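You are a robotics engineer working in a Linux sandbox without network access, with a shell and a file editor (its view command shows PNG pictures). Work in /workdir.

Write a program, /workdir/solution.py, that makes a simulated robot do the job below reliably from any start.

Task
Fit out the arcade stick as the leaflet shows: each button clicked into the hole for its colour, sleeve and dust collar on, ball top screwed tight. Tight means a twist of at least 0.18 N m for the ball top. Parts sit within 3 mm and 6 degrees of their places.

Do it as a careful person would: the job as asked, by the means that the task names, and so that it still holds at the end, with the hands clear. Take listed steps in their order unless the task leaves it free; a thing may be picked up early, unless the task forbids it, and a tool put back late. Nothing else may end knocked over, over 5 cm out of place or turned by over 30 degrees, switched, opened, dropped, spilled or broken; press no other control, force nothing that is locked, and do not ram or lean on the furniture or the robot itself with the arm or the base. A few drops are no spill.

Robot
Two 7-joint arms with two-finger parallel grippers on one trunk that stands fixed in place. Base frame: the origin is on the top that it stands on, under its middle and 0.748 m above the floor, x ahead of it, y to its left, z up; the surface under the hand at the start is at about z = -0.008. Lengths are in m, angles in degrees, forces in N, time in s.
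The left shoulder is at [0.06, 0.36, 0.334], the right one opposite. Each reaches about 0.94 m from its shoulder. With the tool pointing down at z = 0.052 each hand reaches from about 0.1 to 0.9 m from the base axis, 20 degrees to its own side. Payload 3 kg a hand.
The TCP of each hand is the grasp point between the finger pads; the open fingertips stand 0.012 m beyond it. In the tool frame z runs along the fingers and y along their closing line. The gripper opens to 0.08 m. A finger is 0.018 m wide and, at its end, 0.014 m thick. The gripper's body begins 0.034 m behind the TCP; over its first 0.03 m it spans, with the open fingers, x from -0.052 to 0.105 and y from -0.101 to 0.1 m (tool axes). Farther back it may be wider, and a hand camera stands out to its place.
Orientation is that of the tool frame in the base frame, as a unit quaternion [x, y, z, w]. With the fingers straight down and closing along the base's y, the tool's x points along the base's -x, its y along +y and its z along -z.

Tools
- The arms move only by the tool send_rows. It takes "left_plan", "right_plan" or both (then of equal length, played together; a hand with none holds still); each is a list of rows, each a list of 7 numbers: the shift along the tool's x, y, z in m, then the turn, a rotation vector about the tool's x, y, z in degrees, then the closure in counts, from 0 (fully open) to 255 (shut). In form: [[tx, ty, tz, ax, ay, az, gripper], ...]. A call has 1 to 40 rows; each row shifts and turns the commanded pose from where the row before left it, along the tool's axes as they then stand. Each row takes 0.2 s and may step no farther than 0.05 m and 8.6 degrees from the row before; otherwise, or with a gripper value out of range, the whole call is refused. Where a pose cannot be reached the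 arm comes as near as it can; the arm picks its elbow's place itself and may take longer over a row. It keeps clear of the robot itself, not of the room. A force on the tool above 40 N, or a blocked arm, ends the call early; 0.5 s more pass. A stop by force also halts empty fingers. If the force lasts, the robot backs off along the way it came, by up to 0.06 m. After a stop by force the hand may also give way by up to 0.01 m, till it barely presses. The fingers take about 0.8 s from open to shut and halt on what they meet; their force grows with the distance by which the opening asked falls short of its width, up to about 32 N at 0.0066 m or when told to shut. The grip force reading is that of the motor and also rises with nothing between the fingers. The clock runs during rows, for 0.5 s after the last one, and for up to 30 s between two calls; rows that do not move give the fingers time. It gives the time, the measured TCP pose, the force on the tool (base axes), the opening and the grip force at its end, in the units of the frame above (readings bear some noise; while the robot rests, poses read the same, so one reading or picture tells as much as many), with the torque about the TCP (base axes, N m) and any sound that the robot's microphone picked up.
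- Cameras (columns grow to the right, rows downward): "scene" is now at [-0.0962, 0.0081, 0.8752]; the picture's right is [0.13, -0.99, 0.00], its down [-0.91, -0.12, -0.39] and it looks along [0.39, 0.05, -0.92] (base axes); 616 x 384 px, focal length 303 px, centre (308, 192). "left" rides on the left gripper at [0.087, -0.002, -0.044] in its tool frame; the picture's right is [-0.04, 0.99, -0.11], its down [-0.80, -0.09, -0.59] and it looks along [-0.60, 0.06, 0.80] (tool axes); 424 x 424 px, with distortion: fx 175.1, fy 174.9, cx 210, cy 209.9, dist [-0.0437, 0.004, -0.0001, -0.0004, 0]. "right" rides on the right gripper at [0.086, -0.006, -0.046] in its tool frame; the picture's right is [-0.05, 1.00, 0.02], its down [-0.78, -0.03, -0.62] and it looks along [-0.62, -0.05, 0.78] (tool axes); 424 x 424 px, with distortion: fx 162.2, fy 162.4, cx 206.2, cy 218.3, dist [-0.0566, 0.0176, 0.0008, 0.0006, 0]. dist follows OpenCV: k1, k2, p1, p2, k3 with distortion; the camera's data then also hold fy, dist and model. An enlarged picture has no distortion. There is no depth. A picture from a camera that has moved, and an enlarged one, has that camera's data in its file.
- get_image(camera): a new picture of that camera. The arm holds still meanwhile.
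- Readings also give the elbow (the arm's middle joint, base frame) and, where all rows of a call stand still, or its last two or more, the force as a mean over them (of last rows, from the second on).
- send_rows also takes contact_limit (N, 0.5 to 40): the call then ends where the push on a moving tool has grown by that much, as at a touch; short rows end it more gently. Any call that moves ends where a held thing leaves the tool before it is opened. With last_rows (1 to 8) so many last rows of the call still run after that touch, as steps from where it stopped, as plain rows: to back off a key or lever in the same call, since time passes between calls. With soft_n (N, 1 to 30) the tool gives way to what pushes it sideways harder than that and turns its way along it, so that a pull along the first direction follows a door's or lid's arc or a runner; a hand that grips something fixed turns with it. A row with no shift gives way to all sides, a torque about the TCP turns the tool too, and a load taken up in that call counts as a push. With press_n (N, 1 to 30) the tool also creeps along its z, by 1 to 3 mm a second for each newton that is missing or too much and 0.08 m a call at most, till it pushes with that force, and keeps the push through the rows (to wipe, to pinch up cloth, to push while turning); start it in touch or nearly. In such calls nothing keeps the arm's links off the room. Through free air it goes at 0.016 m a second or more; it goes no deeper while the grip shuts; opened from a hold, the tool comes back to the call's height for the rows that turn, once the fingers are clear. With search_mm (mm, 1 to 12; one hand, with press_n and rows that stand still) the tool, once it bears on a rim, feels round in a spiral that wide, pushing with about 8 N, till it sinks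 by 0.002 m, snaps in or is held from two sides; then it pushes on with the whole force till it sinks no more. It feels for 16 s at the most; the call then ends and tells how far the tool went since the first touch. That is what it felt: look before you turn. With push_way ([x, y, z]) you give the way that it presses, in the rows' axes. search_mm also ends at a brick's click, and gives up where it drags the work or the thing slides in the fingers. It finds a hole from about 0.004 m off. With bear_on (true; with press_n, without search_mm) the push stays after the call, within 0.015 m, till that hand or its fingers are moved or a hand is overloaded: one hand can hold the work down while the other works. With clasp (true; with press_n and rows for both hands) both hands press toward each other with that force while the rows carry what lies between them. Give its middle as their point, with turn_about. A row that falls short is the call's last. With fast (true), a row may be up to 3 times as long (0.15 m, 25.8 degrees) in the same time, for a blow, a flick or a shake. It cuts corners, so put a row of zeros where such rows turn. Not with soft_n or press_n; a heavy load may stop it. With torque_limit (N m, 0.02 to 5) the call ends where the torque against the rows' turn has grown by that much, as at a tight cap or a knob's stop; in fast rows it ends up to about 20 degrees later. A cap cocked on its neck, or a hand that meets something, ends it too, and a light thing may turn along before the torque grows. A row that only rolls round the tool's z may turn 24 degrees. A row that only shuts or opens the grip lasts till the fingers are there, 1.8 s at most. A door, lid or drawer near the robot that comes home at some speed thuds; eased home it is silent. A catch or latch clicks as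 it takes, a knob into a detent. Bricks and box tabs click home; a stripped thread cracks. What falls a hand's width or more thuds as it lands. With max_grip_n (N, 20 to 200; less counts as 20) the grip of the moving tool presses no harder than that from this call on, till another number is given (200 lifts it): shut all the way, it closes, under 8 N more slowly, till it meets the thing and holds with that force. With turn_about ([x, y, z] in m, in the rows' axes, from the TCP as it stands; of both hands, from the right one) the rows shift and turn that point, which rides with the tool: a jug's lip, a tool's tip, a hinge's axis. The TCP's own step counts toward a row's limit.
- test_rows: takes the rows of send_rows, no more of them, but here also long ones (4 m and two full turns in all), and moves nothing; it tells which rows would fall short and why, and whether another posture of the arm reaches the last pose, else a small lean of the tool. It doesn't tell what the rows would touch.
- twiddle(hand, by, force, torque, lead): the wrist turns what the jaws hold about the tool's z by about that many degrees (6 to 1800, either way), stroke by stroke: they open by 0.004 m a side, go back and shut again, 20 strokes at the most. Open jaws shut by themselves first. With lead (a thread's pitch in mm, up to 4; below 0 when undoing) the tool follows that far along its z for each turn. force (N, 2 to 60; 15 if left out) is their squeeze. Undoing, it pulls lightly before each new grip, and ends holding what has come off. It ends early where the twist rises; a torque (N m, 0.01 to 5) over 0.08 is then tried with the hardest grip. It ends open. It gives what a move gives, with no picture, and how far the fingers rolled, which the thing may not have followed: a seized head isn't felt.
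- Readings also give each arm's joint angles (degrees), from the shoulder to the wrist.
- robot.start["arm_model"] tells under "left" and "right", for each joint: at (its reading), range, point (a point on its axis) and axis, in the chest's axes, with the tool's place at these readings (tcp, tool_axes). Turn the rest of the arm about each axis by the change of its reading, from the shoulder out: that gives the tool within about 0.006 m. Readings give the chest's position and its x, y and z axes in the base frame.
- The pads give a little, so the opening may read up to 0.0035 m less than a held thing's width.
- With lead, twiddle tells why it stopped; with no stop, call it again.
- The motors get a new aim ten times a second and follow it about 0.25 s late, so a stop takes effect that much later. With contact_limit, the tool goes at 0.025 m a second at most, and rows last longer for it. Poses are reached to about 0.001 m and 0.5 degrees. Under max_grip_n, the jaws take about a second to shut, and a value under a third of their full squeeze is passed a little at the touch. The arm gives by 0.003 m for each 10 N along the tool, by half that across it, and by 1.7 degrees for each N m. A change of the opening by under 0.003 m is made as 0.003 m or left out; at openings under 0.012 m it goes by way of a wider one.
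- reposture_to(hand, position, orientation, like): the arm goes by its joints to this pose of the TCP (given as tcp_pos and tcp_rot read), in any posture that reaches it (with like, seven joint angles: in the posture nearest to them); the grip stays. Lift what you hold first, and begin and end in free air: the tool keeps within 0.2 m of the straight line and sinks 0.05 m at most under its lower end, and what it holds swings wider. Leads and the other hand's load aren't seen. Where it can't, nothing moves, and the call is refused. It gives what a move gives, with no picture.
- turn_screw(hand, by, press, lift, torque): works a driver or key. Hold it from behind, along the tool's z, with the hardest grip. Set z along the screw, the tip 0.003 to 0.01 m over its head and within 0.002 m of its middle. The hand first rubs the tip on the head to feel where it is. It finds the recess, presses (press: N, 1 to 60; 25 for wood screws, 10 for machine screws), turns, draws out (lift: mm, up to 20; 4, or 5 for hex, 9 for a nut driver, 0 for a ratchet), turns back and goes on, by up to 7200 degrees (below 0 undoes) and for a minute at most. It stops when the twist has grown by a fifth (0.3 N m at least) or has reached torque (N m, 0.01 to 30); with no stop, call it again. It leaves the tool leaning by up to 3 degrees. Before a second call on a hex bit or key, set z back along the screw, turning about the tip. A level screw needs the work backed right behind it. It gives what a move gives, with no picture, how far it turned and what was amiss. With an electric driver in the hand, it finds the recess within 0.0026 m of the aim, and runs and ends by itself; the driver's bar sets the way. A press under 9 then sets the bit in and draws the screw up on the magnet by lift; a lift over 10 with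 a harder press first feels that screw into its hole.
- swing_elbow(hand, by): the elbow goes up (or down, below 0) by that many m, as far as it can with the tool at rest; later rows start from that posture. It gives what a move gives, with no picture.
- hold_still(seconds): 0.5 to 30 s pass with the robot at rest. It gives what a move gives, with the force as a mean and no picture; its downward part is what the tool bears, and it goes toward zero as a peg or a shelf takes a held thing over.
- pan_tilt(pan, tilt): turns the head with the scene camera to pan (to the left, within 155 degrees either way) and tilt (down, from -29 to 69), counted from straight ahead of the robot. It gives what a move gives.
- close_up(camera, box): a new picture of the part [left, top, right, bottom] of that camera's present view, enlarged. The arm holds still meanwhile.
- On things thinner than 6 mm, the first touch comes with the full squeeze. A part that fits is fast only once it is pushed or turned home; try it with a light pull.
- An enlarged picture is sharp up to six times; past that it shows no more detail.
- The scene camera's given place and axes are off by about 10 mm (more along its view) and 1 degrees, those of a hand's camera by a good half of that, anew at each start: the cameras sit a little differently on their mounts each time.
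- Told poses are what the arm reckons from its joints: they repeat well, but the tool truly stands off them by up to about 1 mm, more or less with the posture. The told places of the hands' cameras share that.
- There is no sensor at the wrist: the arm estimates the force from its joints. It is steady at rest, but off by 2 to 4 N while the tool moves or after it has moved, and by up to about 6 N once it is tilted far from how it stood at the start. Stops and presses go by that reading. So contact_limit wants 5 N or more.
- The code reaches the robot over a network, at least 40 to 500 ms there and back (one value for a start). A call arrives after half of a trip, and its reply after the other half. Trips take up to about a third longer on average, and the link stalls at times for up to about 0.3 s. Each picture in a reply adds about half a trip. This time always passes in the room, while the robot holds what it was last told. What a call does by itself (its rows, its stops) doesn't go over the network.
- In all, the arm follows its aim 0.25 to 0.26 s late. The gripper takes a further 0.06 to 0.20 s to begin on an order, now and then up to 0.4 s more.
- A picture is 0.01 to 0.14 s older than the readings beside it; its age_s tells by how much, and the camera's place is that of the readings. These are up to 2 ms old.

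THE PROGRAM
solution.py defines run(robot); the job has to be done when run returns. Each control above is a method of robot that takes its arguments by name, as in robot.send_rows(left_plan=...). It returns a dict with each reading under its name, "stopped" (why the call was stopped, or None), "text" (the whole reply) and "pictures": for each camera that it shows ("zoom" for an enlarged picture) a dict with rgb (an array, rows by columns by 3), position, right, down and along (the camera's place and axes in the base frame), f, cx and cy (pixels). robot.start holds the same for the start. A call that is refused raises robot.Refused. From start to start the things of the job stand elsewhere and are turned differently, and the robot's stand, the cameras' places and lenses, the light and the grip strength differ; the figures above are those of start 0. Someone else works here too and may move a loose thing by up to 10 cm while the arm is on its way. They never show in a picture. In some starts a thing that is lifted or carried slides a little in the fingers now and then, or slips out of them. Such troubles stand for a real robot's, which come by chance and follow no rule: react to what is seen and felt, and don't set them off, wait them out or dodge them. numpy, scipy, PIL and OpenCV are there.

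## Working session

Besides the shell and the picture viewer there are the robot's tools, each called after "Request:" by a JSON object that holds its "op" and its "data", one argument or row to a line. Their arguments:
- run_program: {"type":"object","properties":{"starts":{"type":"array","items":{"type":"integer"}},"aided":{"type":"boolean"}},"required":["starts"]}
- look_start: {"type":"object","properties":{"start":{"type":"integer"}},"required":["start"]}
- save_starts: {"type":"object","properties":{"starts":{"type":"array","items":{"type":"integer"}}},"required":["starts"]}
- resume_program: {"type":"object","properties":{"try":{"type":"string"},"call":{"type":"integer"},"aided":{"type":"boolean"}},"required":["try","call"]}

Start 0 reads:
t: 0.0
left_tcp_pos: [0.4753, 0.4748, 0.314]
left_tcp_rot: [-0.001, 1.0, 0.0, 0.0]
left_contact_force: [0.0, 0.0, 0.0]
left_moment: [0.0, 0.0, 0.0]
left_opening: 0.0801
left_grasp_force: 0.0
left_joint angles: [-15.1, -18.9, -0.4, 141.7, -0.1, 57.3, -15.3]
left_elbow: [0.036, 0.3541, 0.6602]
right_tcp_pos: [0.5272, -0.0315, 0.2794]
right_tcp_rot: [0.001, 1.0, 0.0, 0.0]
right_contact_force: [0.0, 0.0, 0.0]
right_moment: [0.0, 0.0, 0.0]
right_opening: 0.0801
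right_grasp_force: 0.1
right_joint angles: [29.7, 7.1, 5.5, 117.8, -0.9, 55.2, 35.8]
right_elbow: [0.1611, -0.293, 0.6379]
chest position: [-0.0001, -0.0002, 0.3341]
chest axes: [[1.0, 0.0, 0.0], [0.0, 1.0, 0.0], [0.0, 0.0, 1.0]]
head pan, tilt: [7.3, 66.9]
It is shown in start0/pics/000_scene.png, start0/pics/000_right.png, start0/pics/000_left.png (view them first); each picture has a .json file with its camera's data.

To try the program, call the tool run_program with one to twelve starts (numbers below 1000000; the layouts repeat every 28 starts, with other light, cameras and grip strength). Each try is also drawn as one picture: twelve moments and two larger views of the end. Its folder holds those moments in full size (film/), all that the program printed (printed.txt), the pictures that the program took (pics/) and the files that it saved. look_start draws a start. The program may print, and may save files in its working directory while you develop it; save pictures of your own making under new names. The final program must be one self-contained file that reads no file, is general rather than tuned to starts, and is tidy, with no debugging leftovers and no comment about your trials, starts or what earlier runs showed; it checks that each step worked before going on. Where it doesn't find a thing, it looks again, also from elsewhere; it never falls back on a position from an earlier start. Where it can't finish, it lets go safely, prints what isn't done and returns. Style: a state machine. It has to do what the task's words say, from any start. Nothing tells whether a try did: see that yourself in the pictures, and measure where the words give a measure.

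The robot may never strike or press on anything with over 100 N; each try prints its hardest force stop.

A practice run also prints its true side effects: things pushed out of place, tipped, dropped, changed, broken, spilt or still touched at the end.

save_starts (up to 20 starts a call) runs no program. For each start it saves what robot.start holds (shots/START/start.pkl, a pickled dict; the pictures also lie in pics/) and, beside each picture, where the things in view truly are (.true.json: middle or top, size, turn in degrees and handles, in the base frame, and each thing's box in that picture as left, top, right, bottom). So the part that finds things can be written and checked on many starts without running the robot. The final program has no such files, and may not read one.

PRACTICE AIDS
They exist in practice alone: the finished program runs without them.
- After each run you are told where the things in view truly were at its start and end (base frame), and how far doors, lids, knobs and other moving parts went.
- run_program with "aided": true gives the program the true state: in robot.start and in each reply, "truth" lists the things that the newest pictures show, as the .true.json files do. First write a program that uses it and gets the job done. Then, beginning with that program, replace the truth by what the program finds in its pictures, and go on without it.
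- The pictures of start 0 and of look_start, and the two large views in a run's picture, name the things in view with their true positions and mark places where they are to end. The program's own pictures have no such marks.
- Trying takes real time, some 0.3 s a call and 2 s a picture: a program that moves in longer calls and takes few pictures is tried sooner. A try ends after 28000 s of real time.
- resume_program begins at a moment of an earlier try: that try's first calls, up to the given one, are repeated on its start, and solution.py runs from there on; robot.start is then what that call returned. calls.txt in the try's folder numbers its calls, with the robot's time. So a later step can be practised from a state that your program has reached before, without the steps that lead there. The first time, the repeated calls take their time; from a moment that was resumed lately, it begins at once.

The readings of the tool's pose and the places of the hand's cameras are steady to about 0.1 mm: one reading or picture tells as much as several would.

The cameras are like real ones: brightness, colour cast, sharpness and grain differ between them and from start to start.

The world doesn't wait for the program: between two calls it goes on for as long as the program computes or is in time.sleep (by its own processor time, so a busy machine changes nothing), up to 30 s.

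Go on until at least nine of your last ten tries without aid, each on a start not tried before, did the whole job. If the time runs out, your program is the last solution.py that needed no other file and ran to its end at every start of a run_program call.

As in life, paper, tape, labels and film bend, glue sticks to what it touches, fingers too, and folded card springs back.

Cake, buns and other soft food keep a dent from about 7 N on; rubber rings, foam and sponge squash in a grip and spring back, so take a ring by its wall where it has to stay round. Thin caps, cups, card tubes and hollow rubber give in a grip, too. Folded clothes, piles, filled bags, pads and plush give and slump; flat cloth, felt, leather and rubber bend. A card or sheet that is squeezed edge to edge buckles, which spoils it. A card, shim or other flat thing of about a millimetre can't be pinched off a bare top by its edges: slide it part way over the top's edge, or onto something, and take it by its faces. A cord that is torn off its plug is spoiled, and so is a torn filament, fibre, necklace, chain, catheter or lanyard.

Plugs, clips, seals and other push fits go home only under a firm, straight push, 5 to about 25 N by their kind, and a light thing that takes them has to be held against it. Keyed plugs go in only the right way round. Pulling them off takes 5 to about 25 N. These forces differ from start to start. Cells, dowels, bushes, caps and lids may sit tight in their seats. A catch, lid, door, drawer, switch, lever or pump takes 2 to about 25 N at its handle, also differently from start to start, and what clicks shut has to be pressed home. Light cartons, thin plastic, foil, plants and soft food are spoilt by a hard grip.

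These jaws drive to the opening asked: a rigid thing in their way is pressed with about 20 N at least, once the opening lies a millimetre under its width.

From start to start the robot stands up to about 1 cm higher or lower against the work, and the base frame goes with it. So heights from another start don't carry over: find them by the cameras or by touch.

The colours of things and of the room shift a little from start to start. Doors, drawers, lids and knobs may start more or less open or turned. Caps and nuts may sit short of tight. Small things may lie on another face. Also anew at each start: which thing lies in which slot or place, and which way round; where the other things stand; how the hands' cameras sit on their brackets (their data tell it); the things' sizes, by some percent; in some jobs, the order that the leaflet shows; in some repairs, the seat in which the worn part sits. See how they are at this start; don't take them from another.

```bash
cd /workdir && ls -laR . | head -50 && for f in start0/pics/*.json; do echo $f; cat $f; echo; done; nproc; free -g; python3 -c "import cv2, scipy, numpy; print(cv2.__version__, scipy.__version__, numpy.__version__)"
```

```text
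.:
total 16
drwxr-xr-x  4 agent agent 4096 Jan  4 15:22 .
drwxr-xr-x 22 root  root  4096 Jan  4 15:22 ..
drwxr-xr-x  2 agent agent 4096 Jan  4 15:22 pics
drwxr-xr-x  3 agent agent 4096 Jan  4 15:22 start0

./pics:
total 8
drwxr-xr-x 2 agent agent 4096 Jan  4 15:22 .
drwxr-xr-x 4 agent agent 4096 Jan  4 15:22 ..

./start0:
total 12
drwxr-xr-x 3 agent agent 4096 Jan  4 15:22 .
drwxr-xr-x 4 agent agent 4096 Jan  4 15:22 ..
drwxr-xr-x 2 agent agent 4096 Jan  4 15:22 pics

./start0/pics:
total 828
drwxr-xr-x 2 agent agent   4096 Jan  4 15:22 .
drwxr-xr-x 3 agent agent   4096 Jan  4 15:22 ..
-rw-r--r-- 1 agent agent    275 Jan  1  1970 000_left.json
-rw-r--r-- 1 agent agent 232590 Jan  1  1970 000_left.png
-rw-r--r-- 1 agent agent    277 Jan  1  1970 000_right.json
-rw-r--r-- 1 agent agent 268599 Jan  1  1970 000_right.png
-rw-r--r-- 1 agent agent    197 Jan  1  1970 000_scene.json
-rw-r--r-- 1 agent agent 319908 Jan  1  1970 000_scene.png
start0/pics/000_left.json
{"position": [0.3896, 0.4719, 0.3573], "right": [0.0363, 0.9936, 0.1072], "down": [0.801, -0.093, 0.5914], "along": [0.5976, 0.0644, -0.7992], "f": 175.1, "cx": 210.0, "cy": 209.9, "fy": 174.9, "dist": [-0.0437, 0.004, -0.0001, -0.0004, 0], "model": "radial", "age_s": 0.038}
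start0/pics/000_right.json
{"position": [0.4425, -0.037, 0.3251], "right": [0.0556, 0.9983, -0.0209], "down": [0.7833, -0.0306, 0.621], "along": [0.6192, -0.0509, -0.7836], "f": 162.2, "cx": 206.2, "cy": 218.3, "fy": 162.4, "dist": [-0.0566, 0.0176, 0.0008, 0.0006, 0], "model": "radial", "age_s": 0.048}
start0/pics/000_scene.json
{"position": [-0.0962, 0.0081, 0.8752], "right": [0.1264, -0.992, 0.0], "down": [-0.9123, -0.1162, -0.3927], "along": [0.3896, 0.0496, -0.9196], "f": 303.2, "cx": 308.0, "cy": 192.0, "age_s": 0.03}
2
               total        used        free      shared  buff/cache   available
Mem:               3           0           3           0           0           3
Swap:              0           0           0
4.12.0 1.16.1 2.3.5
```

View /workdir/start0/pics/000_scene.png

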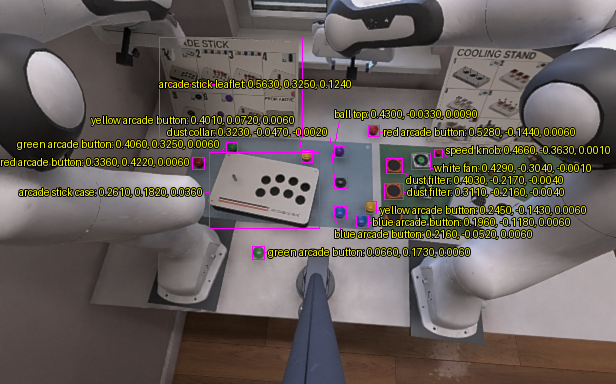

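View /workdir/start0/pics/000_right.png

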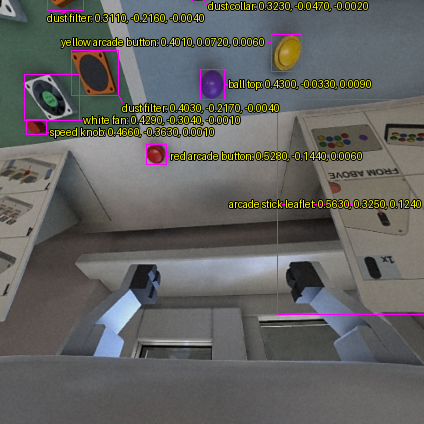

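View /workdir/start0/pics/000_left.png

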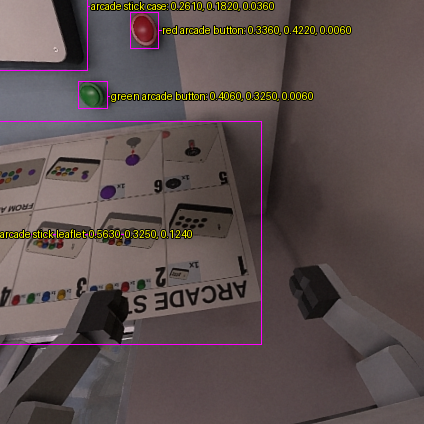

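Request:
{"op": "save_starts", "data": {
  "starts": [0,1,2,3,4,5,6,7,8,9,10,11,12,13]
}}

```text
shots/0: start.pkl, pics/000_scene.true.json, pics/000_right.true.json, pics/000_left.true.json
shots/1: start.pkl, pics/000_scene.true.json, pics/000_right.true.json, pics/000_left.true.json
shots/2: start.pkl, pics/000_scene.true.json, pics/000_right.true.json, pics/000_left.true.json
shots/3: start.pkl, pics/000_scene.true.json, pics/000_right.true.json, pics/000_left.true.json
shots/4: start.pkl, pics/000_scene.true.json, pics/000_right.true.json, pics/000_left.true.json
shots/5: start.pkl, pics/000_scene.true.json, pics/000_right.true.json, pics/000_left.true.json
shots/6: start.pkl, pics/000_scene.true.json, pics/000_right.true.json, pics/000_left.true.json
shots/7: start.pkl, pics/000_scene.true.json, pics/000_right.true.json, pics/000_left.true.json
shots/8: start.pkl, pics/000_scene.true.json, pics/000_right.true.json, pics/000_left.true.json
shots/9: start.pkl, pics/000_scene.true.json, pics/000_right.true.json, pics/000_left.true.json
shots/10: start.pkl, pics/000_scene.true.json, pics/000_right.true.json, pics/000_left.true.json
shots/11: start.pkl, pics/000_scene.true.json, pics/000_right.true.json, pics/000_left.true.json
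shots/12: start.pkl, pics/000_scene.true.json, pics/000_right.true.json, pics/000_left.true.json
shots/13: start.pkl, pics/000_scene.true.json, pics/000_right.true.json, pics/000_left.true.json
```

Request:
{"op": "look_start", "data": {
  "start": 1
}}

```text
t: 0.0
left_tcp_pos: [0.5839, 0.2475, 0.3363]
left_tcp_rot: [0.0, 1.0, 0.0, 0.0]
left_contact_force: [0.0, 0.0, 0.0]
left_moment: [0.0, 0.0, 0.0]
left_opening: 0.08
left_grasp_force: 0.0
left_joint angles: [7.5, -2.2, 4.6, 120.5, 0.2, 61.7, 12.0]
left_elbow: [0.1291, 0.3442, 0.6528]
right_tcp_pos: [0.6256, -0.2328, 0.3608]
right_tcp_rot: [-0.001, 1.0, 0.0, 0.0]
right_contact_force: [0.0, 0.0, 0.0]
right_moment: [0.0, 0.0, 0.0]
right_opening: 0.08
right_grasp_force: 0.0
right_joint angles: [8.2, 4.4, 4.6, 108.8, -0.4, 66.9, 12.9]
right_elbow: [0.1641, -0.338, 0.6431]
chest position: [0.0, -0.0, 0.3341]
chest axes: [[1.0, 0.0, 0.0], [0.0, 1.0, 0.0], [0.0, 0.0, 1.0]]
head pan, tilt: [19.2, 61.8]
pictures: runs/002_start1/pics/000_scene.png, runs/002_start1/pics/000_right.png, runs/002_start1/pics/000_left.png
```

```bash
cd /workdir && ls . shots runs; cat shots/0/pics/000_scene.true.json; echo; python3 -c "
import pickle
d=pickle.load(open('shots/0/start.pkl','rb'))
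for k,v in d.items():
    if k=='pictures':
        for c,p in v.items(): print(c,{a:(b if a!='rgb' else b.shape) for a,b in p.items()})
    else: print(k,repr(v))
"
```

```text
.:
pics
runs
shots
start0

runs:
002_start1

shots:
0
1
10
11
12
13
2
3
4
5
6
7
8
9
{"time_s": 0.0, "things": [{"name": "arcade stick case", "centre": [0.261, 0.182, 0.036], "size": [0.303, 0.184, 0.088], "yaw": -96.0, "tilt": 0, "foot_top_z": [-0.008, 0.08], "box": [209, 152, 319, 228]}, {"name": "dust collar", "centre": [0.323, -0.047, -0.002], "size": [0.04, 0.038, 0.012], "yaw": -154.0, "tilt": 0, "foot_top_z": [-0.008, 0.004], "box": [334, 177, 347, 188]}, {"name": "blue arcade button", "centre": [0.196, -0.118, 0.006], "size": [0.035, 0.035, 0.029], "yaw": -100.0, "tilt": 0, "foot_top_z": [-0.008, 0.021], "box": [356, 215, 368, 227]}, {"name": "yellow arcade button", "centre": [0.245, -0.143, 0.006], "size": [0.035, 0.035, 0.029], "yaw": -38.0, "tilt": 0, "foot_top_z": [-0.008, 0.021], "box": [365, 201, 376, 213]}, {"name": "red arcade button", "centre": [0.336, 0.422, 0.006], "size": [0.035, 0.035, 0.029], "yaw": -64.0, "tilt": 0, "foot_top_z": [-0.008, 0.021], "box": [192, 157, 204, 169]}, {"name": "green arcade button", "centre": [0.066, 0.173, 0.006], "size": [0.035, 0.035, 0.029], "yaw": -55.0, "tilt": 0, "foot_top_z": [-0.008, 0.021], "box": [252, 246, 264, 259]}, {"name": "red arcade button", "centre": [0.528, -0.144, 0.006], "size": [0.035, 0.035, 0.029], "yaw": -119.0, "tilt": 0, "foot_top_z": [-0.008, 0.021], "box": [368, 125, 379, 136]}, {"name": "green arcade button", "centre": [0.406, 0.325, 0.006], "size": [0.035, 0.035, 0.029], "yaw": 104.0, "tilt": 0, "foot_top_z": [-0.008, 0.021], "box": [226, 142, 237, 153]}, {"name": "blue arcade button", "centre": [0.216, -0.052, 0.006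], "size": [0.035, 0.035, 0.029], "yaw": -68.0, "tilt": 0, "foot_top_z": [-0.008, 0.021], "box": [334, 206, 346, 219]}, {"name": "yellow arcade button", "centre": [0.401, 0.072, 0.006], "size": [0.035, 0.035, 0.029], "yaw": 177.0, "tilt": 0, "foot_top_z": [-0.008, 0.021], "box": [301, 150, 312, 162]}, {"name": "ball top", "centre": [0.43, -0.033, 0.009], "size": [0.036, 0.035, 0.034], "yaw": 144.0, "tilt": 0, "foot_top_z": [-0.008, 0.026], "box": [334, 146, 345, 157]}, {"name": "arcade stick leaflet", "centre": [0.563, 0.325, 0.124], "size": [0.416, 0.191, 0.263], "yaw": -87.0, "tilt": 0, "foot_top_z": [-0.008, 0.255], "box": [159, 37, 302, 137]}, {"name": "dust filter", "centre": [0.403, -0.217, -0.004], "size": [0.049, 0.049, 0.008], "yaw": -90.0, "tilt": 0, "foot_top_z": [-0.008, 0.0], "box": [386, 158, 402, 173]}, {"name": "dust filter", "centre": [0.311, -0.216, -0.004], "size": [0.049, 0.049, 0.008], "yaw": -77.0, "tilt": 0, "foot_top_z": [-0.008, 0.0], "box": [384, 183, 403, 199]}, {"name": "white fan", "centre": [0.429, -0.304, -0.001], "size": [0.051, 0.051, 0.015], "yaw": -81.0, "tilt": 0, "foot_top_z": [-0.008, 0.007], "box": [411, 153, 430, 169]}, {"name": "speed knob", "centre": [0.466, -0.363, 0.001], "size": [0.022, 0.022, 0.017], "yaw": 59.0, "tilt": 0, "foot_top_z": [-0.008, 0.009], "box": [434, 149, 442, 157]}]}
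stopped None
text 't: 0.0\nleft_tcp_pos: [0.4753, 0.4748, 0.314]\nleft_tcp_rot: [-0.001, 1.0, 0.0, 0.0]\nleft_contact_force: [0.0, 0.0, 0.0]\nleft_moment: [0.0, 0.0, 0.0]\nleft_opening: 0.0801\nleft_grasp_force: 0.0\nleft_joint angles: [-15.1, -18.9, -0.4, 141.7, -0.1, 57.3, -15.3]\nleft_elbow: [0.036, 0.3541, 0.6602]\nright_tcp_pos: [0.5272, -0.0315, 0.2794]\nright_tcp_rot: [0.001, 1.0, 0.0, 0.0]\nright_contact_force: [0.0, 0.0, 0.0]\nright_moment: [0.0, 0.0, 0.0]\nright_opening: 0.0801\nright_grasp_force: 0.1\nright_joint angles: [29.7, 7.1, 5.5, 117.8, -0.9, 55.2, 35.8]\nright_elbow: [0.1611, -0.293, 0.6379]\nchest position: [-0.0001, -0.0002, 0.3341]\nchest axes: [[1.0, 0.0, 0.0], [0.0, 1.0, 0.0], [0.0, 0.0, 1.0]]\nhead pan, tilt: [7.3, 66.9]'
t 0.0
left_tcp_pos [0.4753, 0.4748, 0.314]
left_tcp_rot [-0.001, 1.0, 0.0, 0.0]
left_contact_force [0.0, 0.0, 0.0]
left_moment [0.0, 0.0, 0.0]
left_opening 0.0801
left_grasp_force 0.0
left_joint angles [-15.1, -18.9, -0.4, 141.7, -0.1, 57.3, -15.3]
left_elbow [0.036, 0.3541, 0.6602]
right_tcp_pos [0.5272, -0.0315, 0.2794]
right_tcp_rot [0.001, 1.0, 0.0, 0.0]
right_contact_force [0.0, 0.0, 0.0]
right_moment [0.0, 0.0, 0.0]
right_opening 0.0801
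right_grasp_force 0.1
right_joint angles [29.7, 7.1, 5.5, 117.8, -0.9, 55.2, 35.8]
right_elbow [0.1611, -0.293, 0.6379]
chest position [-0.0001, -0.0002, 0.3341]
chest axes [[1.0, 0.0, 0.0], [0.0, 1.0, 0.0], [0.0, 0.0, 1.0]]
head pan, tilt [7.3, 66.9]
scene {'position': array([-0.0962,  0.0081,  0.8752]), 'right': array([ 0.1264, -0.992 ,  0.    ]), 'down': array([-0.9123, -0.1162, -0.3927]), 'along': array([ 0.3896,  0.0496, -0.9196]), 'f': 303.2, 'cx': 308.0, 'cy': 192.0, 'age_s': 0.03, 'rgb': (384, 616, 3)}
right {'position': array([ 0.4425, -0.037 ,  0.3251]), 'right': array([ 0.0556,  0.9983, -0.0209]), 'down': array([ 0.7833, -0.0306,  0.621 ]), 'along': array([ 0.6192, -0.0509, -0.7836]), 'f': 162.2, 'cx': 206.2, 'cy': 218.3, 'fy': 162.4, 'dist': array([-0.0566,  0.0176,  0.0008,  0.0006,  0.    ]), 'model': 'radial', 'age_s': 0.048, 'rgb': (424, 424, 3)}
left {'position': array([0.3896, 0.4719, 0.3573]), 'right': array([0.0363, 0.9936, 0.1072]), 'down': array([ 0.801 , -0.093 ,  0.5914]), 'along': array([ 0.5976,  0.0644, -0.7992]), 'f': 175.1, 'cx': 210.0, 'cy': 209.9, 'fy': 174.9, 'dist': array([-0.0437,  0.004 , -0.0001, -0.0004,  0.    ]), 'model': 'radial', 'age_s': 0.038, 'rgb': (424, 424, 3)}
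arm_model {'left': {'at': [-15.05, -18.92, -0.39, 141.69, -0.14, 57.25, -15.26], 'range': [[-164.0, 164.0], [-99.0, 99.0], [-164.0, 164.0], [6.0, 174.0], [-164.0, 164.0], [-33.0, 179.0], [-209.0, 119.0]], 'point': [[0.06, 0.36, 0.0], [0.06, 0.36, 0.0], [-0.0389, 0.3334, 0.299], [0.0363, 0.3542, 0.3257], [0.3907, 0.4516, 0.1872], [0.3907, 0.4516, 0.1872], [0.4755, 0.4749, 0.0802]], 'axis': [[0.0, 0.0, -1.0], [-0.2597, 0.9657, 0.0], [0.3131, 0.0842, -0.946], [-0.2659, 0.964, -0.0022], [-0.8109, -0.2224, 0.5413], [-0.2646, 0.9644, -0.0001], [0.0003, 0.0002, 1.0]], 'slides': [False, False, False, False, False, False, False], 'tcp': [0.4755, 0.4749, -0.0198], 'tool_axes': [[-1.0, -0.0014, 0.0003], [-0.0014, 1.0, -0.0002], [-0.0003, -0.0002, -1.0]]}, 'right': {'at': [29.73, 7.07, 5.54, 117.75, -0.89, 55.21, 35.79], 'range': [[-164.0, 164.0], [-99.0, 99.0], [-164.0, 164.0], [6.0, 174.0], [-164.0, 164.0], [-33.0, 179.0], [-209.0, 119.0]], 'point': [[0.06, -0.36, 0.0], [0.06, -0.36, 0.0], [0.0938, -0.3407, 0.3136], [0.1606, -0.2934, 0.3035], [0.4556, -0.0829, 0.1522], [0.4556, -0.0829, 0.1522], [0.5271, -0.0315, 0.0452]], 'axis': [[0.0, 0.0, 1.0], [-0.4959, 0.8684, 0.0], [0.1069, 0.061, 0.9924], [-0.5768, 0.8168, 0.0119], [0.667, 0.4793, -0.5705], [-0.5841, 0.8117, -0.0009], [0.0006, -0.0007, -1.0]], 'slides': [False, False, False, False, False, False, False], 'tcp': [0.5272, -0.0316, -0.0548], 'tool_axes': [[-1.0, 0.0009, -0.0006], [0.0009, 1.0, -0.0007], [0.0006, -0.0007, -1.0]]}}
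```

View /workdir/runs/002_start1/pics/000_scene.png

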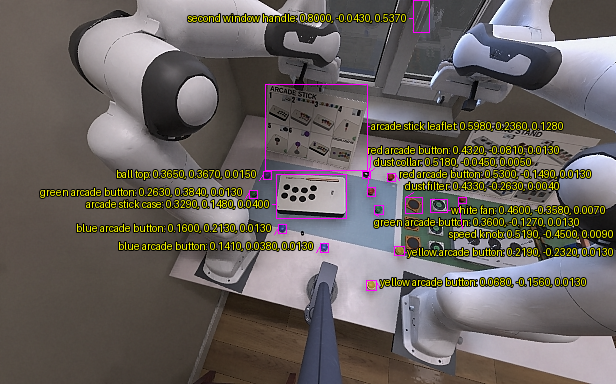

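Request:
{"op": "save_starts", "data": {
  "starts": [14,15,16,17,18,19,20,21,22,23,24,25,26,27]
}}

```text
shots/14: start.pkl, pics/000_scene.true.json, pics/000_right.true.json, pics/000_left.true.json
shots/15: start.pkl, pics/000_scene.true.json, pics/000_right.true.json, pics/000_left.true.json
shots/16: start.pkl, pics/000_scene.true.json, pics/000_right.true.json, pics/000_left.true.json
shots/17: start.pkl, pics/000_scene.true.json, pics/000_right.true.json, pics/000_left.true.json
shots/18: start.pkl, pics/000_scene.true.json, pics/000_right.true.json, pics/000_left.true.json
shots/19: start.pkl, pics/000_scene.true.json, pics/000_right.true.json, pics/000_left.true.json
shots/20: start.pkl, pics/000_scene.true.json, pics/000_right.true.json, pics/000_left.true.json
shots/21: start.pkl, pics/000_scene.true.json, pics/000_right.true.json, pics/000_left.true.json
shots/22: start.pkl, pics/000_scene.true.json, pics/000_right.true.json, pics/000_left.true.json
shots/23: start.pkl, pics/000_scene.true.json, pics/000_right.true.json, pics/000_left.true.json
shots/24: start.pkl, pics/000_scene.true.json, pics/000_right.true.json, pics/000_left.true.json
shots/25: start.pkl, pics/000_scene.true.json, pics/000_right.true.json, pics/000_left.true.json
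shots/26: start.pkl, pics/000_scene.true.json, pics/000_right.true.json, pics/000_left.true.json
shots/27: start.pkl, pics/000_scene.true.json, pics/000_right.true.json, pics/000_left.true.json
```

```bash
cd /workdir && mkdir -p dev && cat > dev/survey.py <<'E'
import json,pickle,numpy as np,cv2
for s in range(28):
    th={}
    allt=[]
    for c in ['scene','left','right']:
        for t in json.load(open(f'shots/{s}/pics/000_{c}.true.json'))['things']:
            k=(t['name'],tuple(t['centre']))
            if k not in th: th[k]=t
    print('==',s)
    names={}
    for t in th.values():
        n=t['name']
        if any(w in n for w in ['case','leaflet','collar','ball','sleeve']):
            print('  ',n,t['centre'],t['size'],t['yaw'],t['tilt'],t['foot_top_z'])
    b=[t for t in th.values() if 'arcade button' in t['name']]
    print('   btn',b[0]['size'],[(t['name'][0],t['centre'][0],t['centre'][1])+((t['tilt'],) if t['tilt'] else ()) for t in b])
    print('   other',sorted(set(t['name'] for t in th.values() if not any(w in t['name'] for w in ['case','leaflet','collar','ball','sleeve','arcade button']))))
E
python3 dev/survey.py
```

```text
== 0
   arcade stick case [0.261, 0.182, 0.036] [0.303, 0.184, 0.088] -96.0 0 [-0.008, 0.08]
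   dust collar [0.323, -0.047, -0.002] [0.04, 0.038, 0.012] -154.0 0 [-0.008, 0.004]
   ball top [0.43, -0.033, 0.009] [0.036, 0.035, 0.034] 144.0 0 [-0.008, 0.026]
   arcade stick leaflet [0.563, 0.325, 0.124] [0.416, 0.191, 0.263] -87.0 0 [-0.008, 0.255]
   btn [0.035, 0.035, 0.029] [('b', 0.196, -0.118), ('y', 0.245, -0.143), ('r', 0.336, 0.422), ('g', 0.066, 0.173), ('r', 0.528, -0.144), ('g', 0.406, 0.325), ('b', 0.216, -0.052), ('y', 0.401, 0.072)]
   other ['dust filter', 'speed knob', 'white fan']
== 1
   arcade stick case [0.329, 0.148, 0.04] [0.273, 0.165, 0.079] 105.0 0 [0.0, 0.079]
   dust collar [0.518, -0.045, 0.005] [0.036, 0.034, 0.01] 42.0 0 [0.0, 0.01]
   ball top [0.365, 0.367, 0.015] [0.033, 0.032, 0.031] -26.0 0 [0.0, 0.031]
   arcade stick leaflet [0.598, 0.236, 0.128] [0.405, 0.186, 0.256] -87.0 0 [0.0, 0.256]
   btn [0.031, 0.031, 0.026] [('r', 0.53, -0.149), ('y', 0.219, -0.232), ('g', 0.263, 0.384), ('b', 0.141, 0.038), ('g', 0.36, -0.127), ('b', 0.16, 0.213), ('r', 0.432, -0.081), ('y', 0.068, -0.156)]
   other ['dust filter', 'second window handle', 'speed knob', 'white fan']
== 2
   arcade stick case [0.26, 0.082, 0.035] [0.29, 0.176, 0.084] 177.0 0 [-0.007, 0.077]
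   dust collar [0.386, -0.13, -0.001] [0.038, 0.036, 0.011] 33.0 0 [-0.007, 0.004]
   ball top [0.432, 0.319, 0.01] [0.035, 0.034, 0.033] 98.0 0 [-0.007, 0.026]
   arcade stick leaflet [0.576, 0.177, 0.118] [0.396, 0.181, 0.25] -93.0 0 [-0.007, 0.243]
   btn [0.033, 0.033, 0.027] [('r', 0.503, -0.131), ('b', 0.133, -0.162), ('g', 0.078, -0.209), ('y', 0.235, 0.264), ('g', 0.325, -0.064), ('y', 0.154, 0.223), ('r', 0.334, -0.172), ('b', 0.32, -0.218)]
   other ['dust filter', 'speed knob', 'white fan']
== 3
   arcade stick case [0.311, 0.057, 0.038] [0.306, 0.185, 0.089] -101.0 0 [-0.006, 0.082]
   shaft sleeve [0.126, 0.171, 0.007] [0.014, 0.014, 0.027] 100.0 0 [-0.006, 0.021]
   dust collar [0.47, 0.132, -0.001] [0.04, 0.038, 0.012] 45.0 0 [-0.006, 0.005]
   ball top [0.429, -0.053, 0.011] [0.037, 0.035, 0.035] -14.0 0 [-0.006, 0.028]
   arcade stick leaflet [0.619, 0.051, 0.12] [0.399, 0.183, 0.252] -91.0 0 [-0.006, 0.246]
   btn [0.035, 0.035, 0.029] [('r', 0.12, 0.031), ('b', 0.161, -0.023), ('g', 0.416, 0.237), ('y', 0.46, -0.133), ('g', 0.415, -0.26), ('y', 0.077, -0.059), ('r', 0.29, -0.208), ('b', 0.307, 0.263)]
   other ['dust filter', 'thumb nut', 'white fan']
== 4
   arcade stick case [0.324, 0.223, 0.035] [0.306, 0.186, 0.089] -94.0 0 [-0.01, 0.079]
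   dust collar [0.489, 0.26, -0.004] [0.04, 0.038, 0.012] -114.0 0 [-0.01, 0.002]
   ball top [0.451, 0.112, 0.008] [0.037, 0.035, 0.035] -20.0 0 [-0.01, 0.025]
   arcade stick leaflet [0.641, 0.372, 0.114] [0.393, 0.18, 0.248] -92.0 0 [-0.01, 0.238]
   btn [0.035, 0.035, 0.029] [('r', 0.261, 0.003), ('b', 0.344, 0.465), ('g', 0.16, -0.023), ('y', 0.409, 0.44), ('g', 0.486, 0.04), ('y', 0.082, 0.079), ('r', 0.476, 0.185), ('b', 0.171, 0.262)]
   other ['dust filter', 'white fan']
== 5
   arcade stick case [0.229, -0.016, 0.035] [0.271, 0.164, 0.078] -106.0 0 [-0.004, 0.074]
   shaft sleeve [0.379, 0.02, 0.008] [0.013, 0.012, 0.024] -27.0 0 [-0.004, 0.02]
   dust collar [0.37, -0.248, 0.001] [0.035, 0.034, 0.01] 151.0 0 [-0.004, 0.006]
   ball top [0.351, 0.182, 0.011] [0.033, 0.031, 0.031] 1.0 0 [-0.004, 0.026]
   arcade stick leaflet [0.603, 0.154, 0.127] [0.415, 0.19, 0.262] -104.0 0 [-0.004, 0.258]
   btn [0.031, 0.031, 0.026] [('r', 0.422, 0.154), ('b', 0.4, 0.068), ('g', 0.213, -0.212), ('y', 0.415, -0.037), ('g', 0.438, -0.154), ('y', 0.531, -0.153), ('r', 0.128, -0.162), ('b', 0.317, 0.255)]
   other ['dust filter', 'white fan']
== 6
   arcade stick case [0.327, 0.036, 0.037] [0.275, 0.167, 0.08] -102.0 0 [-0.003, 0.077]
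   dust collar [0.574, -0.076, 0.003] [0.036, 0.034, 0.01] 129.0 0 [-0.003, 0.008]
   ball top [0.45, 0.371, 0.013] [0.033, 0.032, 0.031] -22.0 0 [-0.003, 0.028]
   arcade stick leaflet [0.599, 0.269, 0.124] [0.401, 0.184, 0.253] -95.0 0 [-0.003, 0.251]
   btn [0.031, 0.031, 0.026] [('r', 0.234, -0.204), ('y', 0.493, 0.045), ('g', 0.179, 0.022), ('b', 0.292, 0.222), ('g', 0.44, -0.222), ('b', 0.481, -0.009), ('r', 0.288, -0.17), ('y', 0.218, 0.272)]
   other ['dust filter', 'thumb nut', 'white fan']
== 7
   arcade stick case [0.345, 0.166, 0.039] [0.312, 0.19, 0.09] -91.0 0 [-0.006, 0.084]
   dust collar [0.478, 0.007, 0.0] [0.041, 0.039, 0.012] 149.0 0 [-0.006, 0.006]
   ball top [0.181, 0.068, 0.011] [0.038, 0.036, 0.035] -33.0 0 [-0.006, 0.029]
   arcade stick leaflet [0.671, 0.25, 0.117] [0.39, 0.179, 0.246] -98.0 0 [-0.006, 0.24]
   btn [0.036, 0.036, 0.03] [('r', 0.505, 0.084), ('y', 0.541, -0.009), ('g', 0.496, -0.073), ('b', 0.49, 0.268), ('g', 0.512, 0.172), ('b', 0.305, -0.043), ('r', 0.206, -0.08), ('y', 0.159, 0.148)]
   other ['dust filter']
== 8
   arcade stick case [0.294, 0.173, 0.033] [0.29, 0.176, 0.084] -89.0 0 [-0.009, 0.075]
   shaft sleeve [0.483, 0.101, 0.004] [0.014, 0.013, 0.026] 87.0 0 [-0.009, 0.017]
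   dust collar [0.498, -0.021, -0.004] [0.038, 0.036, 0.011] -119.0 0 [-0.009, 0.002]
   ball top [0.193, -0.063, 0.007] [0.035, 0.034, 0.033] 28.0 0 [-0.009, 0.024]
   arcade stick leaflet [0.61, 0.242, 0.116] [0.397, 0.182, 0.251] -93.0 0 [-0.009, 0.242]
   btn [0.033, 0.033, 0.027] [('g', 0.418, 0.144), ('r', 0.103, 0.185), ('y', 0.386, -0.06), ('b', 0.071, -0.06), ('y', 0.311, -0.165), ('b', 0.285, 0.372), ('g', 0.403, -0.139), ('r', 0.035, 0.167)]
   other ['dust filter', 'white fan']
== 9
   arcade stick case [0.317, 0.138, 0.033] [0.28, 0.17, 0.081] -98.0 0 [-0.007, 0.074]
   dust collar [0.458, 0.042, -0.002] [0.037, 0.035, 0.011] 61.0 0 [-0.007, 0.003]
   ball top [0.124, 0.055, 0.008] [0.034, 0.032, 0.032] -7.0 0 [-0.007, 0.024]
   arcade stick leaflet [0.618, 0.258, 0.12] [0.405, 0.185, 0.256] -99.0 0 [-0.007, 0.248]
   btn [0.032, 0.032, 0.026] [('y', 0.41, -0.131), ('b', 0.358, -0.145), ('g', 0.373, 0.355), ('r', 0.139, 0.203), ('g', 0.249, -0.055), ('r', 0.496, -0.032), ('y', 0.445, 0.13), ('b', 0.138, 0.135)]
   other ['dust filter', 'white fan']
== 10
   arcade stick case [0.261, 0.071, 0.042] [0.308, 0.187, 0.089] -90.0 0 [-0.003, 0.086]
   dust collar [0.311, -0.235, 0.003] [0.04, 0.038, 0.012] 133.0 0 [-0.003, 0.009]
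   ball top [0.12, -0.15, 0.014] [0.037, 0.036, 0.035] -91.0 0 [-0.003, 0.032]
   arcade stick leaflet [0.541, 0.302, 0.126] [0.408, 0.187, 0.258] -88.0 0 [-0.003, 0.255]
   btn [0.035, 0.035, 0.029] [('y', 0.392, 0.217), ('b', 0.175, 0.308), ('g', 0.119, 0.176), ('r', 0.383, -0.235), ('g', 0.079, 0.067), ('r', -0.017, -0.132), ('y', 0.124, 0.015), ('b', 0.214, 0.264)]
   other ['dust filter', 'thumb nut', 'white fan']
== 11
   arcade stick case [0.264, 0.149, 0.037] [0.296, 0.18, 0.086] 173.0 0 [-0.006, 0.08]
   shaft sleeve [0.204, 0.312, 0.007] [0.014, 0.013, 0.026] 104.0 0 [-0.006, 0.02]
   dust collar [0.354, -0.035, -0.001] [0.039, 0.037, 0.011] -176.0 0 [-0.006, 0.005]
   ball top [0.515, -0.129, 0.01] [0.036, 0.034, 0.034] -127.0 0 [-0.006, 0.027]
   arcade stick leaflet [0.623, 0.258, 0.118] [0.392, 0.18, 0.248] -87.0 0 [-0.006, 0.241]
   btn [0.034, 0.034, 0.028] [('r', 0.171, -0.064), ('b', 0.162, -0.17), ('g', 0.326, 0.283), ('y', 0.518, -0.024), ('g', 0.23, -0.154), ('y', 0.29, 0.376), ('r', 0.276, -0.081), ('b', 0.35, -0.148)]
   other ['dust filter', 'speed knob', 'white fan']
== 12
   arcade stick case [0.3, 0.02, 0.035] [0.304, 0.185, 0.088] -4.0 0 [-0.009, 0.079]
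   shaft sleeve [0.419, 0.187, 0.005] [0.014, 0.014, 0.027] -16.0 0 [-0.009, 0.018]
   dust collar [0.309, -0.14, -0.003] [0.04, 0.038, 0.012] 155.0 0 [-0.009, 0.003]
   ball top [0.387, -0.151, 0.008] [0.037, 0.035, 0.034] 124.0 0 [-0.009, 0.026]
   arcade stick leaflet [0.601, 0.192, 0.123] [0.417, 0.191, 0.263] -89.0 0 [-0.009, 0.254]
   btn [0.035, 0.035, 0.029] [('b', 0.083, -0.148), ('g', 0.422, 0.309), ('y', 0.071, -0.076), ('r', 0.327, 0.262), ('y', 0.045, 0.222), ('r', 0.327, -0.245), ('b', 0.445, -0.163), ('g', 0.255, -0.144)]
   other ['dust filter', 'speed knob', 'white fan']
== 13
   arcade stick case [0.224, 0.05, 0.034] [0.292, 0.177, 0.085] 100.0 0 [-0.009, 0.076]
   dust collar [0.453, -0.182, -0.003] [0.038, 0.036, 0.011] -153.0 0 [-0.009, 0.002]
   ball top [0.42, 0.053, 0.008] [0.035, 0.034, 0.033] 167.0 0 [-0.009, 0.024]
   arcade stick leaflet [0.622, 0.14, 0.119] [0.404, 0.185, 0.255] -90.0 0 [-0.009, 0.246]
   btn [0.033, 0.033, 0.028] [('r', 0.315, 0.342), ('b', 0.518, -0.219), ('g', 0.429, 0.2), ('y', 0.285, 0.266), ('g', 0.326, -0.225), ('y', 0.39, -0.033), ('r', 0.39, -0.225), ('b', 0.263, -0.168)]
   other []
== 14
   arcade stick case [0.324, 0.034, 0.043] [0.295, 0.179, 0.085] -95.0 0 [0.0, 0.085]
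   shaft sleeve [0.071, -0.221, 0.013] [0.014, 0.013, 0.026] -31.0 0 [0.0, 0.026]
   dust collar [0.503, 0.101, 0.006] [0.039, 0.037, 0.011] -115.0 0 [0.0, 0.011]
   ball top [0.409, -0.191, 0.017] [0.035, 0.034, 0.033] 26.0 0 [0.0, 0.033]
   arcade stick leaflet [0.659, 0.169, 0.127] [0.401, 0.184, 0.253] -97.0 0 [0.0, 0.253]
   btn [0.034, 0.034, 0.028] [('g', 0.252, 0.286), ('r', 0.381, -0.247), ('y', 0.487, -0.013), ('b', 0.173, -0.115), ('y', 0.209, 0.177), ('b', 0.265, -0.188), ('g', 0.396, 0.278), ('r', 0.501, -0.083)]
   other []
== 15
   arcade stick case [0.319, 0.048, 0.033] [0.283, 0.172, 0.082] -91.0 0 [-0.008, 0.074]
   shaft sleeve [0.397, -0.177, 0.004] [0.013, 0.013, 0.025] 61.0 0 [-0.008, 0.017]
   dust collar [0.592, -0.215, -0.003] [0.037, 0.035, 0.011] 122.0 0 [-0.008, 0.003]
   ball top [0.221, -0.231, 0.008] [0.034, 0.033, 0.032] -73.0 0 [-0.008, 0.024]
   arcade stick leaflet [0.631, 0.174, 0.122] [0.411, 0.189, 0.26] -85.0 0 [-0.008, 0.252]
   btn [0.032, 0.032, 0.027] [('y', 0.254, -0.171), ('b', 0.175, 0.196), ('g', 0.163, 0.094), ('r', 0.313, -0.215), ('g', 0.442, -0.077), ('r', 0.445, 0.084), ('y', 0.17, -0.066), ('b', 0.365, 0.266)]
   other ['speed knob', 'thumb nut', 'white fan']
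== 16
   arcade stick case [0.297, 0.099, 0.034] [0.278, 0.169, 0.08] -89.0 0 [-0.006, 0.074]
   shaft sleeve [0.285, -0.184, 0.006] [0.013, 0.012, 0.025] 87.0 0 [-0.006, 0.018]
   dust collar [0.445, -0.177, -0.001] [0.036, 0.035, 0.011] 69.0 0 [-0.006, 0.004]
   ball top [0.389, 0.311, 0.01] [0.033, 0.032, 0.031] -70.0 0 [-0.006, 0.025]
   arcade stick leaflet [0.609, 0.209, 0.122] [0.406, 0.186, 0.257] -90.0 0 [-0.006, 0.251]
   btn [0.032, 0.032, 0.026] [('b', 0.46, -0.086), ('g', 0.18, 0.07), ('r', 0.092, 0.136), ('y', 0.454, 0.17), ('r', 0.452, 0.105), ('b', 0.186, -0.141), ('g', 0.529, -0.097)]
   other ['dust filter', 'speed knob', 'white fan']
== 17
   arcade stick case [0.284, 0.143, 0.032] [0.279, 0.169, 0.081] -95.0 0 [-0.009, 0.072]
   dust collar [0.298, -0.103, -0.003] [0.037, 0.035, 0.011] 140.0 0 [-0.009, 0.002]
   ball top [0.422, 0.191, 0.007] [0.034, 0.032, 0.032] -156.0 0 [-0.009, 0.023]
   arcade stick leaflet [0.618, 0.216, 0.117] [0.398, 0.183, 0.251] -90.0 0 [-0.009, 0.243]
   btn [0.032, 0.032, 0.026] [('b', 0.326, 0.344), ('g', 0.406, 0.289), ('y', 0.465, -0.125), ('r', 0.465, 0.002), ('y', 0.167, 0.165), ('r', 0.079, 0.201), ('b', 0.295, -0.227), ('g', 0.368, -0.114)]
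   other ['dust filter', 'white fan']
== 18
   arcade stick case [0.307, 0.049, 0.04] [0.302, 0.183, 0.088] -92.0 0 [-0.004, 0.084]
   dust collar [0.544, -0.071, 0.002] [0.04, 0.038, 0.011] 46.0 0 [-0.004, 0.008]
   ball top [0.099, 0.183, 0.013] [0.036, 0.035, 0.034] 36.0 0 [-0.004, 0.03]
   arcade stick leaflet [0.597, 0.224, 0.123] [0.401, 0.184, 0.254] -92.0 0 [-0.004, 0.25]
   btn [0.035, 0.035, 0.029] [('r', 0.403, -0.173), ('b', 0.258, 0.304), ('g', 0.378, 0.258), ('y', 0.279, -0.2), ('g', 0.154, 0.04), ('y', 0.349, -0.256), ('r', 0.44, 0.063), ('b', 0.435, -0.095)]
   other ['dust filter', 'white fan']
== 19
   arcade stick case [0.292, 0.152, 0.04] [0.28, 0.17, 0.081] -94.0 0 [0.0, 0.081]
   dust collar [0.468, 0.145, 0.005] [0.037, 0.035, 0.011] 118.0 0 [0.0, 0.01]
   ball top [0.298, -0.095, 0.015] [0.034, 0.032, 0.032] -73.0 0 [0.0, 0.031]
   arcade stick leaflet [0.577, 0.406, 0.13] [0.412, 0.189, 0.26] -85.0 0 [0.0, 0.26]
   btn [0.032, 0.032, 0.026] [('r', 0.137, 0.089), ('b', 0.214, 0.338), ('g', 0.14, -0.19), ('y', 0.134, 0.163), ('y', 0.439, -0.056), ('r', 0.083, 0.222), ('b', 0.216, -0.101)]
   other ['dust filter', 'second window handle', 'white fan']
== 20
   arcade stick case [0.307, 0.068, 0.038] [0.28, 0.17, 0.081] -87.0 0 [-0.003, 0.078]
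   dust collar [0.487, 0.052, 0.003] [0.037, 0.035, 0.011] -132.0 0 [-0.003, 0.008]
   ball top [0.149, -0.044, 0.013] [0.034, 0.032, 0.032] -125.0 0 [-0.003, 0.029]
   arcade stick leaflet [0.638, 0.17, 0.124] [0.401, 0.184, 0.253] -87.0 0 [-0.003, 0.25]
   btn [0.032, 0.032, 0.026] [('r', 0.485, 0.301), ('y', 0.44, -0.153), ('g', 0.425, 0.198), ('b', 0.474, -0.023), ('g', 0.395, -0.131), ('b', 0.236, 0.252), ('r', 0.078, -0.139), ('y', 0.125, 0.14)]
   other ['dust filter', 'speed knob', 'white fan']
== 21
   arcade stick case [0.376, 0.083, 0.033] [0.284, 0.173, 0.082] -171.0 0 [-0.008, 0.074]
   dust collar [0.083, -0.084, -0.003] [0.037, 0.035, 0.011] -57.0 0 [-0.008, 0.003]
   ball top [0.132, 0.203, 0.008] [0.034, 0.033, 0.032] 54.0 0 [-0.008, 0.024]
   arcade stick leaflet [0.634, 0.156, 0.12] [0.404, 0.185, 0.255] -89.0 0 [-0.008, 0.247]
   btn [0.033, 0.033, 0.027] [('b', 0.201, 0.277), ('g', 0.584, -0.195), ('y', 0.356, -0.187), ('r', 0.245, 0.187), ('y', 0.382, -0.08), ('r', 0.157, -0.238), ('b', 0.364, 0.249), ('g', 0.475, -0.058)]
   other []
== 22
   arcade stick case [0.252, 0.085, 0.035] [0.275, 0.167, 0.08] -36.0 0 [-0.005, 0.075]
   shaft sleeve [0.454, -0.27, 0.007] [0.013, 0.012, 0.024] -1.0 0 [-0.005, 0.019]
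   dust collar [0.133, -0.263, 0.0] [0.036, 0.034, 0.01] 83.0 0 [-0.005, 0.005]
   ball top [0.44, -0.001, 0.011] [0.033, 0.032, 0.031] 95.0 0 [-0.005, 0.026]
   arcade stick leaflet [0.6, 0.166, 0.119] [0.392, 0.18, 0.247] -99.0 0 [-0.005, 0.242]
   btn [0.031, 0.031, 0.026] [('r', 0.386, 0.228), ('b', 0.228, -0.176), ('g', 0.073, 0.176), ('y', 0.49, -0.128), ('g', 0.228, -0.247), ('y', 0.363, 0.301), ('r', 0.304, -0.25), ('b', 0.446, -0.065)]
   other ['dust filter', 'white fan']
== 23
   arcade stick case [0.231, 0.572, 0.038] [0.303, 0.184, 0.088] 1.0 0 [-0.006, 0.082]
   dust collar [0.489, 0.419, 0.0] [0.04, 0.038, 0.012] -33.0 0 [-0.006, 0.005]
   ball top [0.432, 0.298, 0.011] [0.037, 0.035, 0.034] -108.0 0 [-0.006, 0.028]
   btn [0.035, 0.035, 0.029] [('g', 0.115, 0.115), ('r', 0.485, 0.247), ('y', 0.339, 0.233), ('b', 0.456, 0.059), ('y', 0.354, 0.032), ('b', 0.417, 0.357), ('g', 0.492, 0.578), ('r', 0.246, 0.262)]
   other ['dust filter', 'white fan']
== 24
   arcade stick case [0.328, 0.083, 0.033] [0.274, 0.166, 0.079] -93.0 0 [-0.006, 0.073]
   dust collar [0.516, -0.161, -0.001] [0.036, 0.034, 0.01] -18.0 0 [-0.006, 0.004]
   ball top [0.414, -0.206, 0.009] [0.033, 0.032, 0.031] 138.0 0 [-0.006, 0.025]
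   arcade stick leaflet [0.612, 0.093, 0.123] [0.41, 0.188, 0.259] -91.0 0 [-0.006, 0.253]
   btn [0.031, 0.031, 0.026] [('b', 0.29, 0.429), ('y', 0.364, -0.151), ('r', 0.339, 0.298), ('g', 0.449, 0.211), ('r', 0.073, -0.141), ('g', 0.155, 0.002), ('b', 0.295, -0.149), ('y', 0.463, 0.107)]
   other ['dust filter', 'white fan']
== 25
   arcade stick case [0.287, 0.102, 0.034] [0.286, 0.174, 0.083] -91.0 0 [-0.007, 0.076]
   dust collar [0.446, 0.19, -0.002] [0.038, 0.036, 0.011] 108.0 0 [-0.007, 0.004]
   ball top [0.166, 0.235, 0.009] [0.034, 0.033, 0.032] -9.0 0 [-0.007, 0.025]
   arcade stick leaflet [0.593, 0.206, 0.117] [0.393, 0.18, 0.248] -89.0 0 [-0.007, 0.241]
   btn [0.033, 0.033, 0.027] [('y', 0.283, -0.183), ('g', 0.427, -0.008), ('r', 0.448, 0.115), ('b', 0.479, -0.106), ('r', 0.339, 0.349), ('b', 0.129, 0.106), ('y', 0.09, 0.021), ('g', 0.354, -0.164)]
   other ['dust filter', 'speed knob', 'thumb nut', 'white fan']
== 26
   arcade stick case [0.223, 0.149, 0.038] [0.296, 0.179, 0.086] -179.0 0 [-0.005, 0.081]
   shaft sleeve [0.149, -0.035, 0.009] [0.014, 0.013, 0.026] -86.0 0 [-0.005, 0.022]
   dust collar [0.439, -0.133, 0.001] [0.039, 0.037, 0.011] -21.0 0 [-0.005, 0.007]
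   ball top [0.186, 0.32, 0.012] [0.036, 0.034, 0.033] -16.0 0 [-0.005, 0.029]
   arcade stick leaflet [0.562, 0.246, 0.121] [0.396, 0.182, 0.25] -89.0 0 [-0.005, 0.246]
   btn [0.034, 0.034, 0.028] [('y', 0.256, 0.307), ('b', 0.522, -0.06), ('g', 0.407, 0.043), ('r', 0.284, -0.056), ('g', 0.242, -0.007), ('r', 0.438, 0.228), ('y', 0.375, 0.337), ('b', 0.378, -0.139)]
   other []
== 27
   arcade stick case [0.297, 0.015, 0.036] [0.285, 0.173, 0.082] -89.0 0 [-0.005, 0.077]
   shaft sleeve [0.47, -0.045, 0.007] [0.013, 0.013, 0.025] -11.0 0 [-0.005, 0.02]
   dust collar [0.52, -0.114, 0.0] [0.037, 0.035, 0.011] -179.0 0 [-0.005, 0.006]
   ball top [0.432, 0.041, 0.011] [0.034, 0.033, 0.032] -156.0 0 [-0.005, 0.027]
   arcade stick leaflet [0.603, 0.138, 0.125] [0.414, 0.19, 0.261] -89.0 0 [-0.005, 0.256]
   btn [0.033, 0.033, 0.027] [('r', 0.459, 0.136), ('b', 0.113, -0.018), ('g', 0.175, 0.225), ('y', 0.331, -0.197), ('g', 0.39, -0.154), ('y', 0.494, -0.247), ('r', 0.17, 0.078), ('b', 0.432, -0.049)]
   other ['dust filter', 'thumb nut', 'white fan']
```

```bash
cd /workdir && cat > dev/mont.py <<'E'
import pickle,numpy as np,cv2,sys
def mont(ids,out):
    ims=[]
    for s in ids:
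        d=pickle.load(open(f'shots/{s}/start.pkl','rb'))
        im=d['pictures']['scene']['rgb'][:,:,::-1].copy()
        cv2.putText(im,str(s),(5,25),0,0.8,(0,255,255),2)
        ims.append(im)
    while len(ims)%3: ims.append(ims[0]*0)
    cv2.imwrite(out,np.vstack([np.hstack(ims[i:i+3]) for i in range(0,len(ims),3)]))
mont([0,2,3,5,10,13,21,22,23],'dev/m0.png')
d=pickle.load(open('shots/0/start.pkl','rb'))
im=d['pictures']['scene']['rgb'][20:290,140:480,::-1]
cv2.imwrite('dev/z0.png',cv2.resize(im,None,fx=4,fy=4,interpolation=cv2.INTER_CUBIC))
E
python3 dev/mont.py
```

```text
(no output)
```

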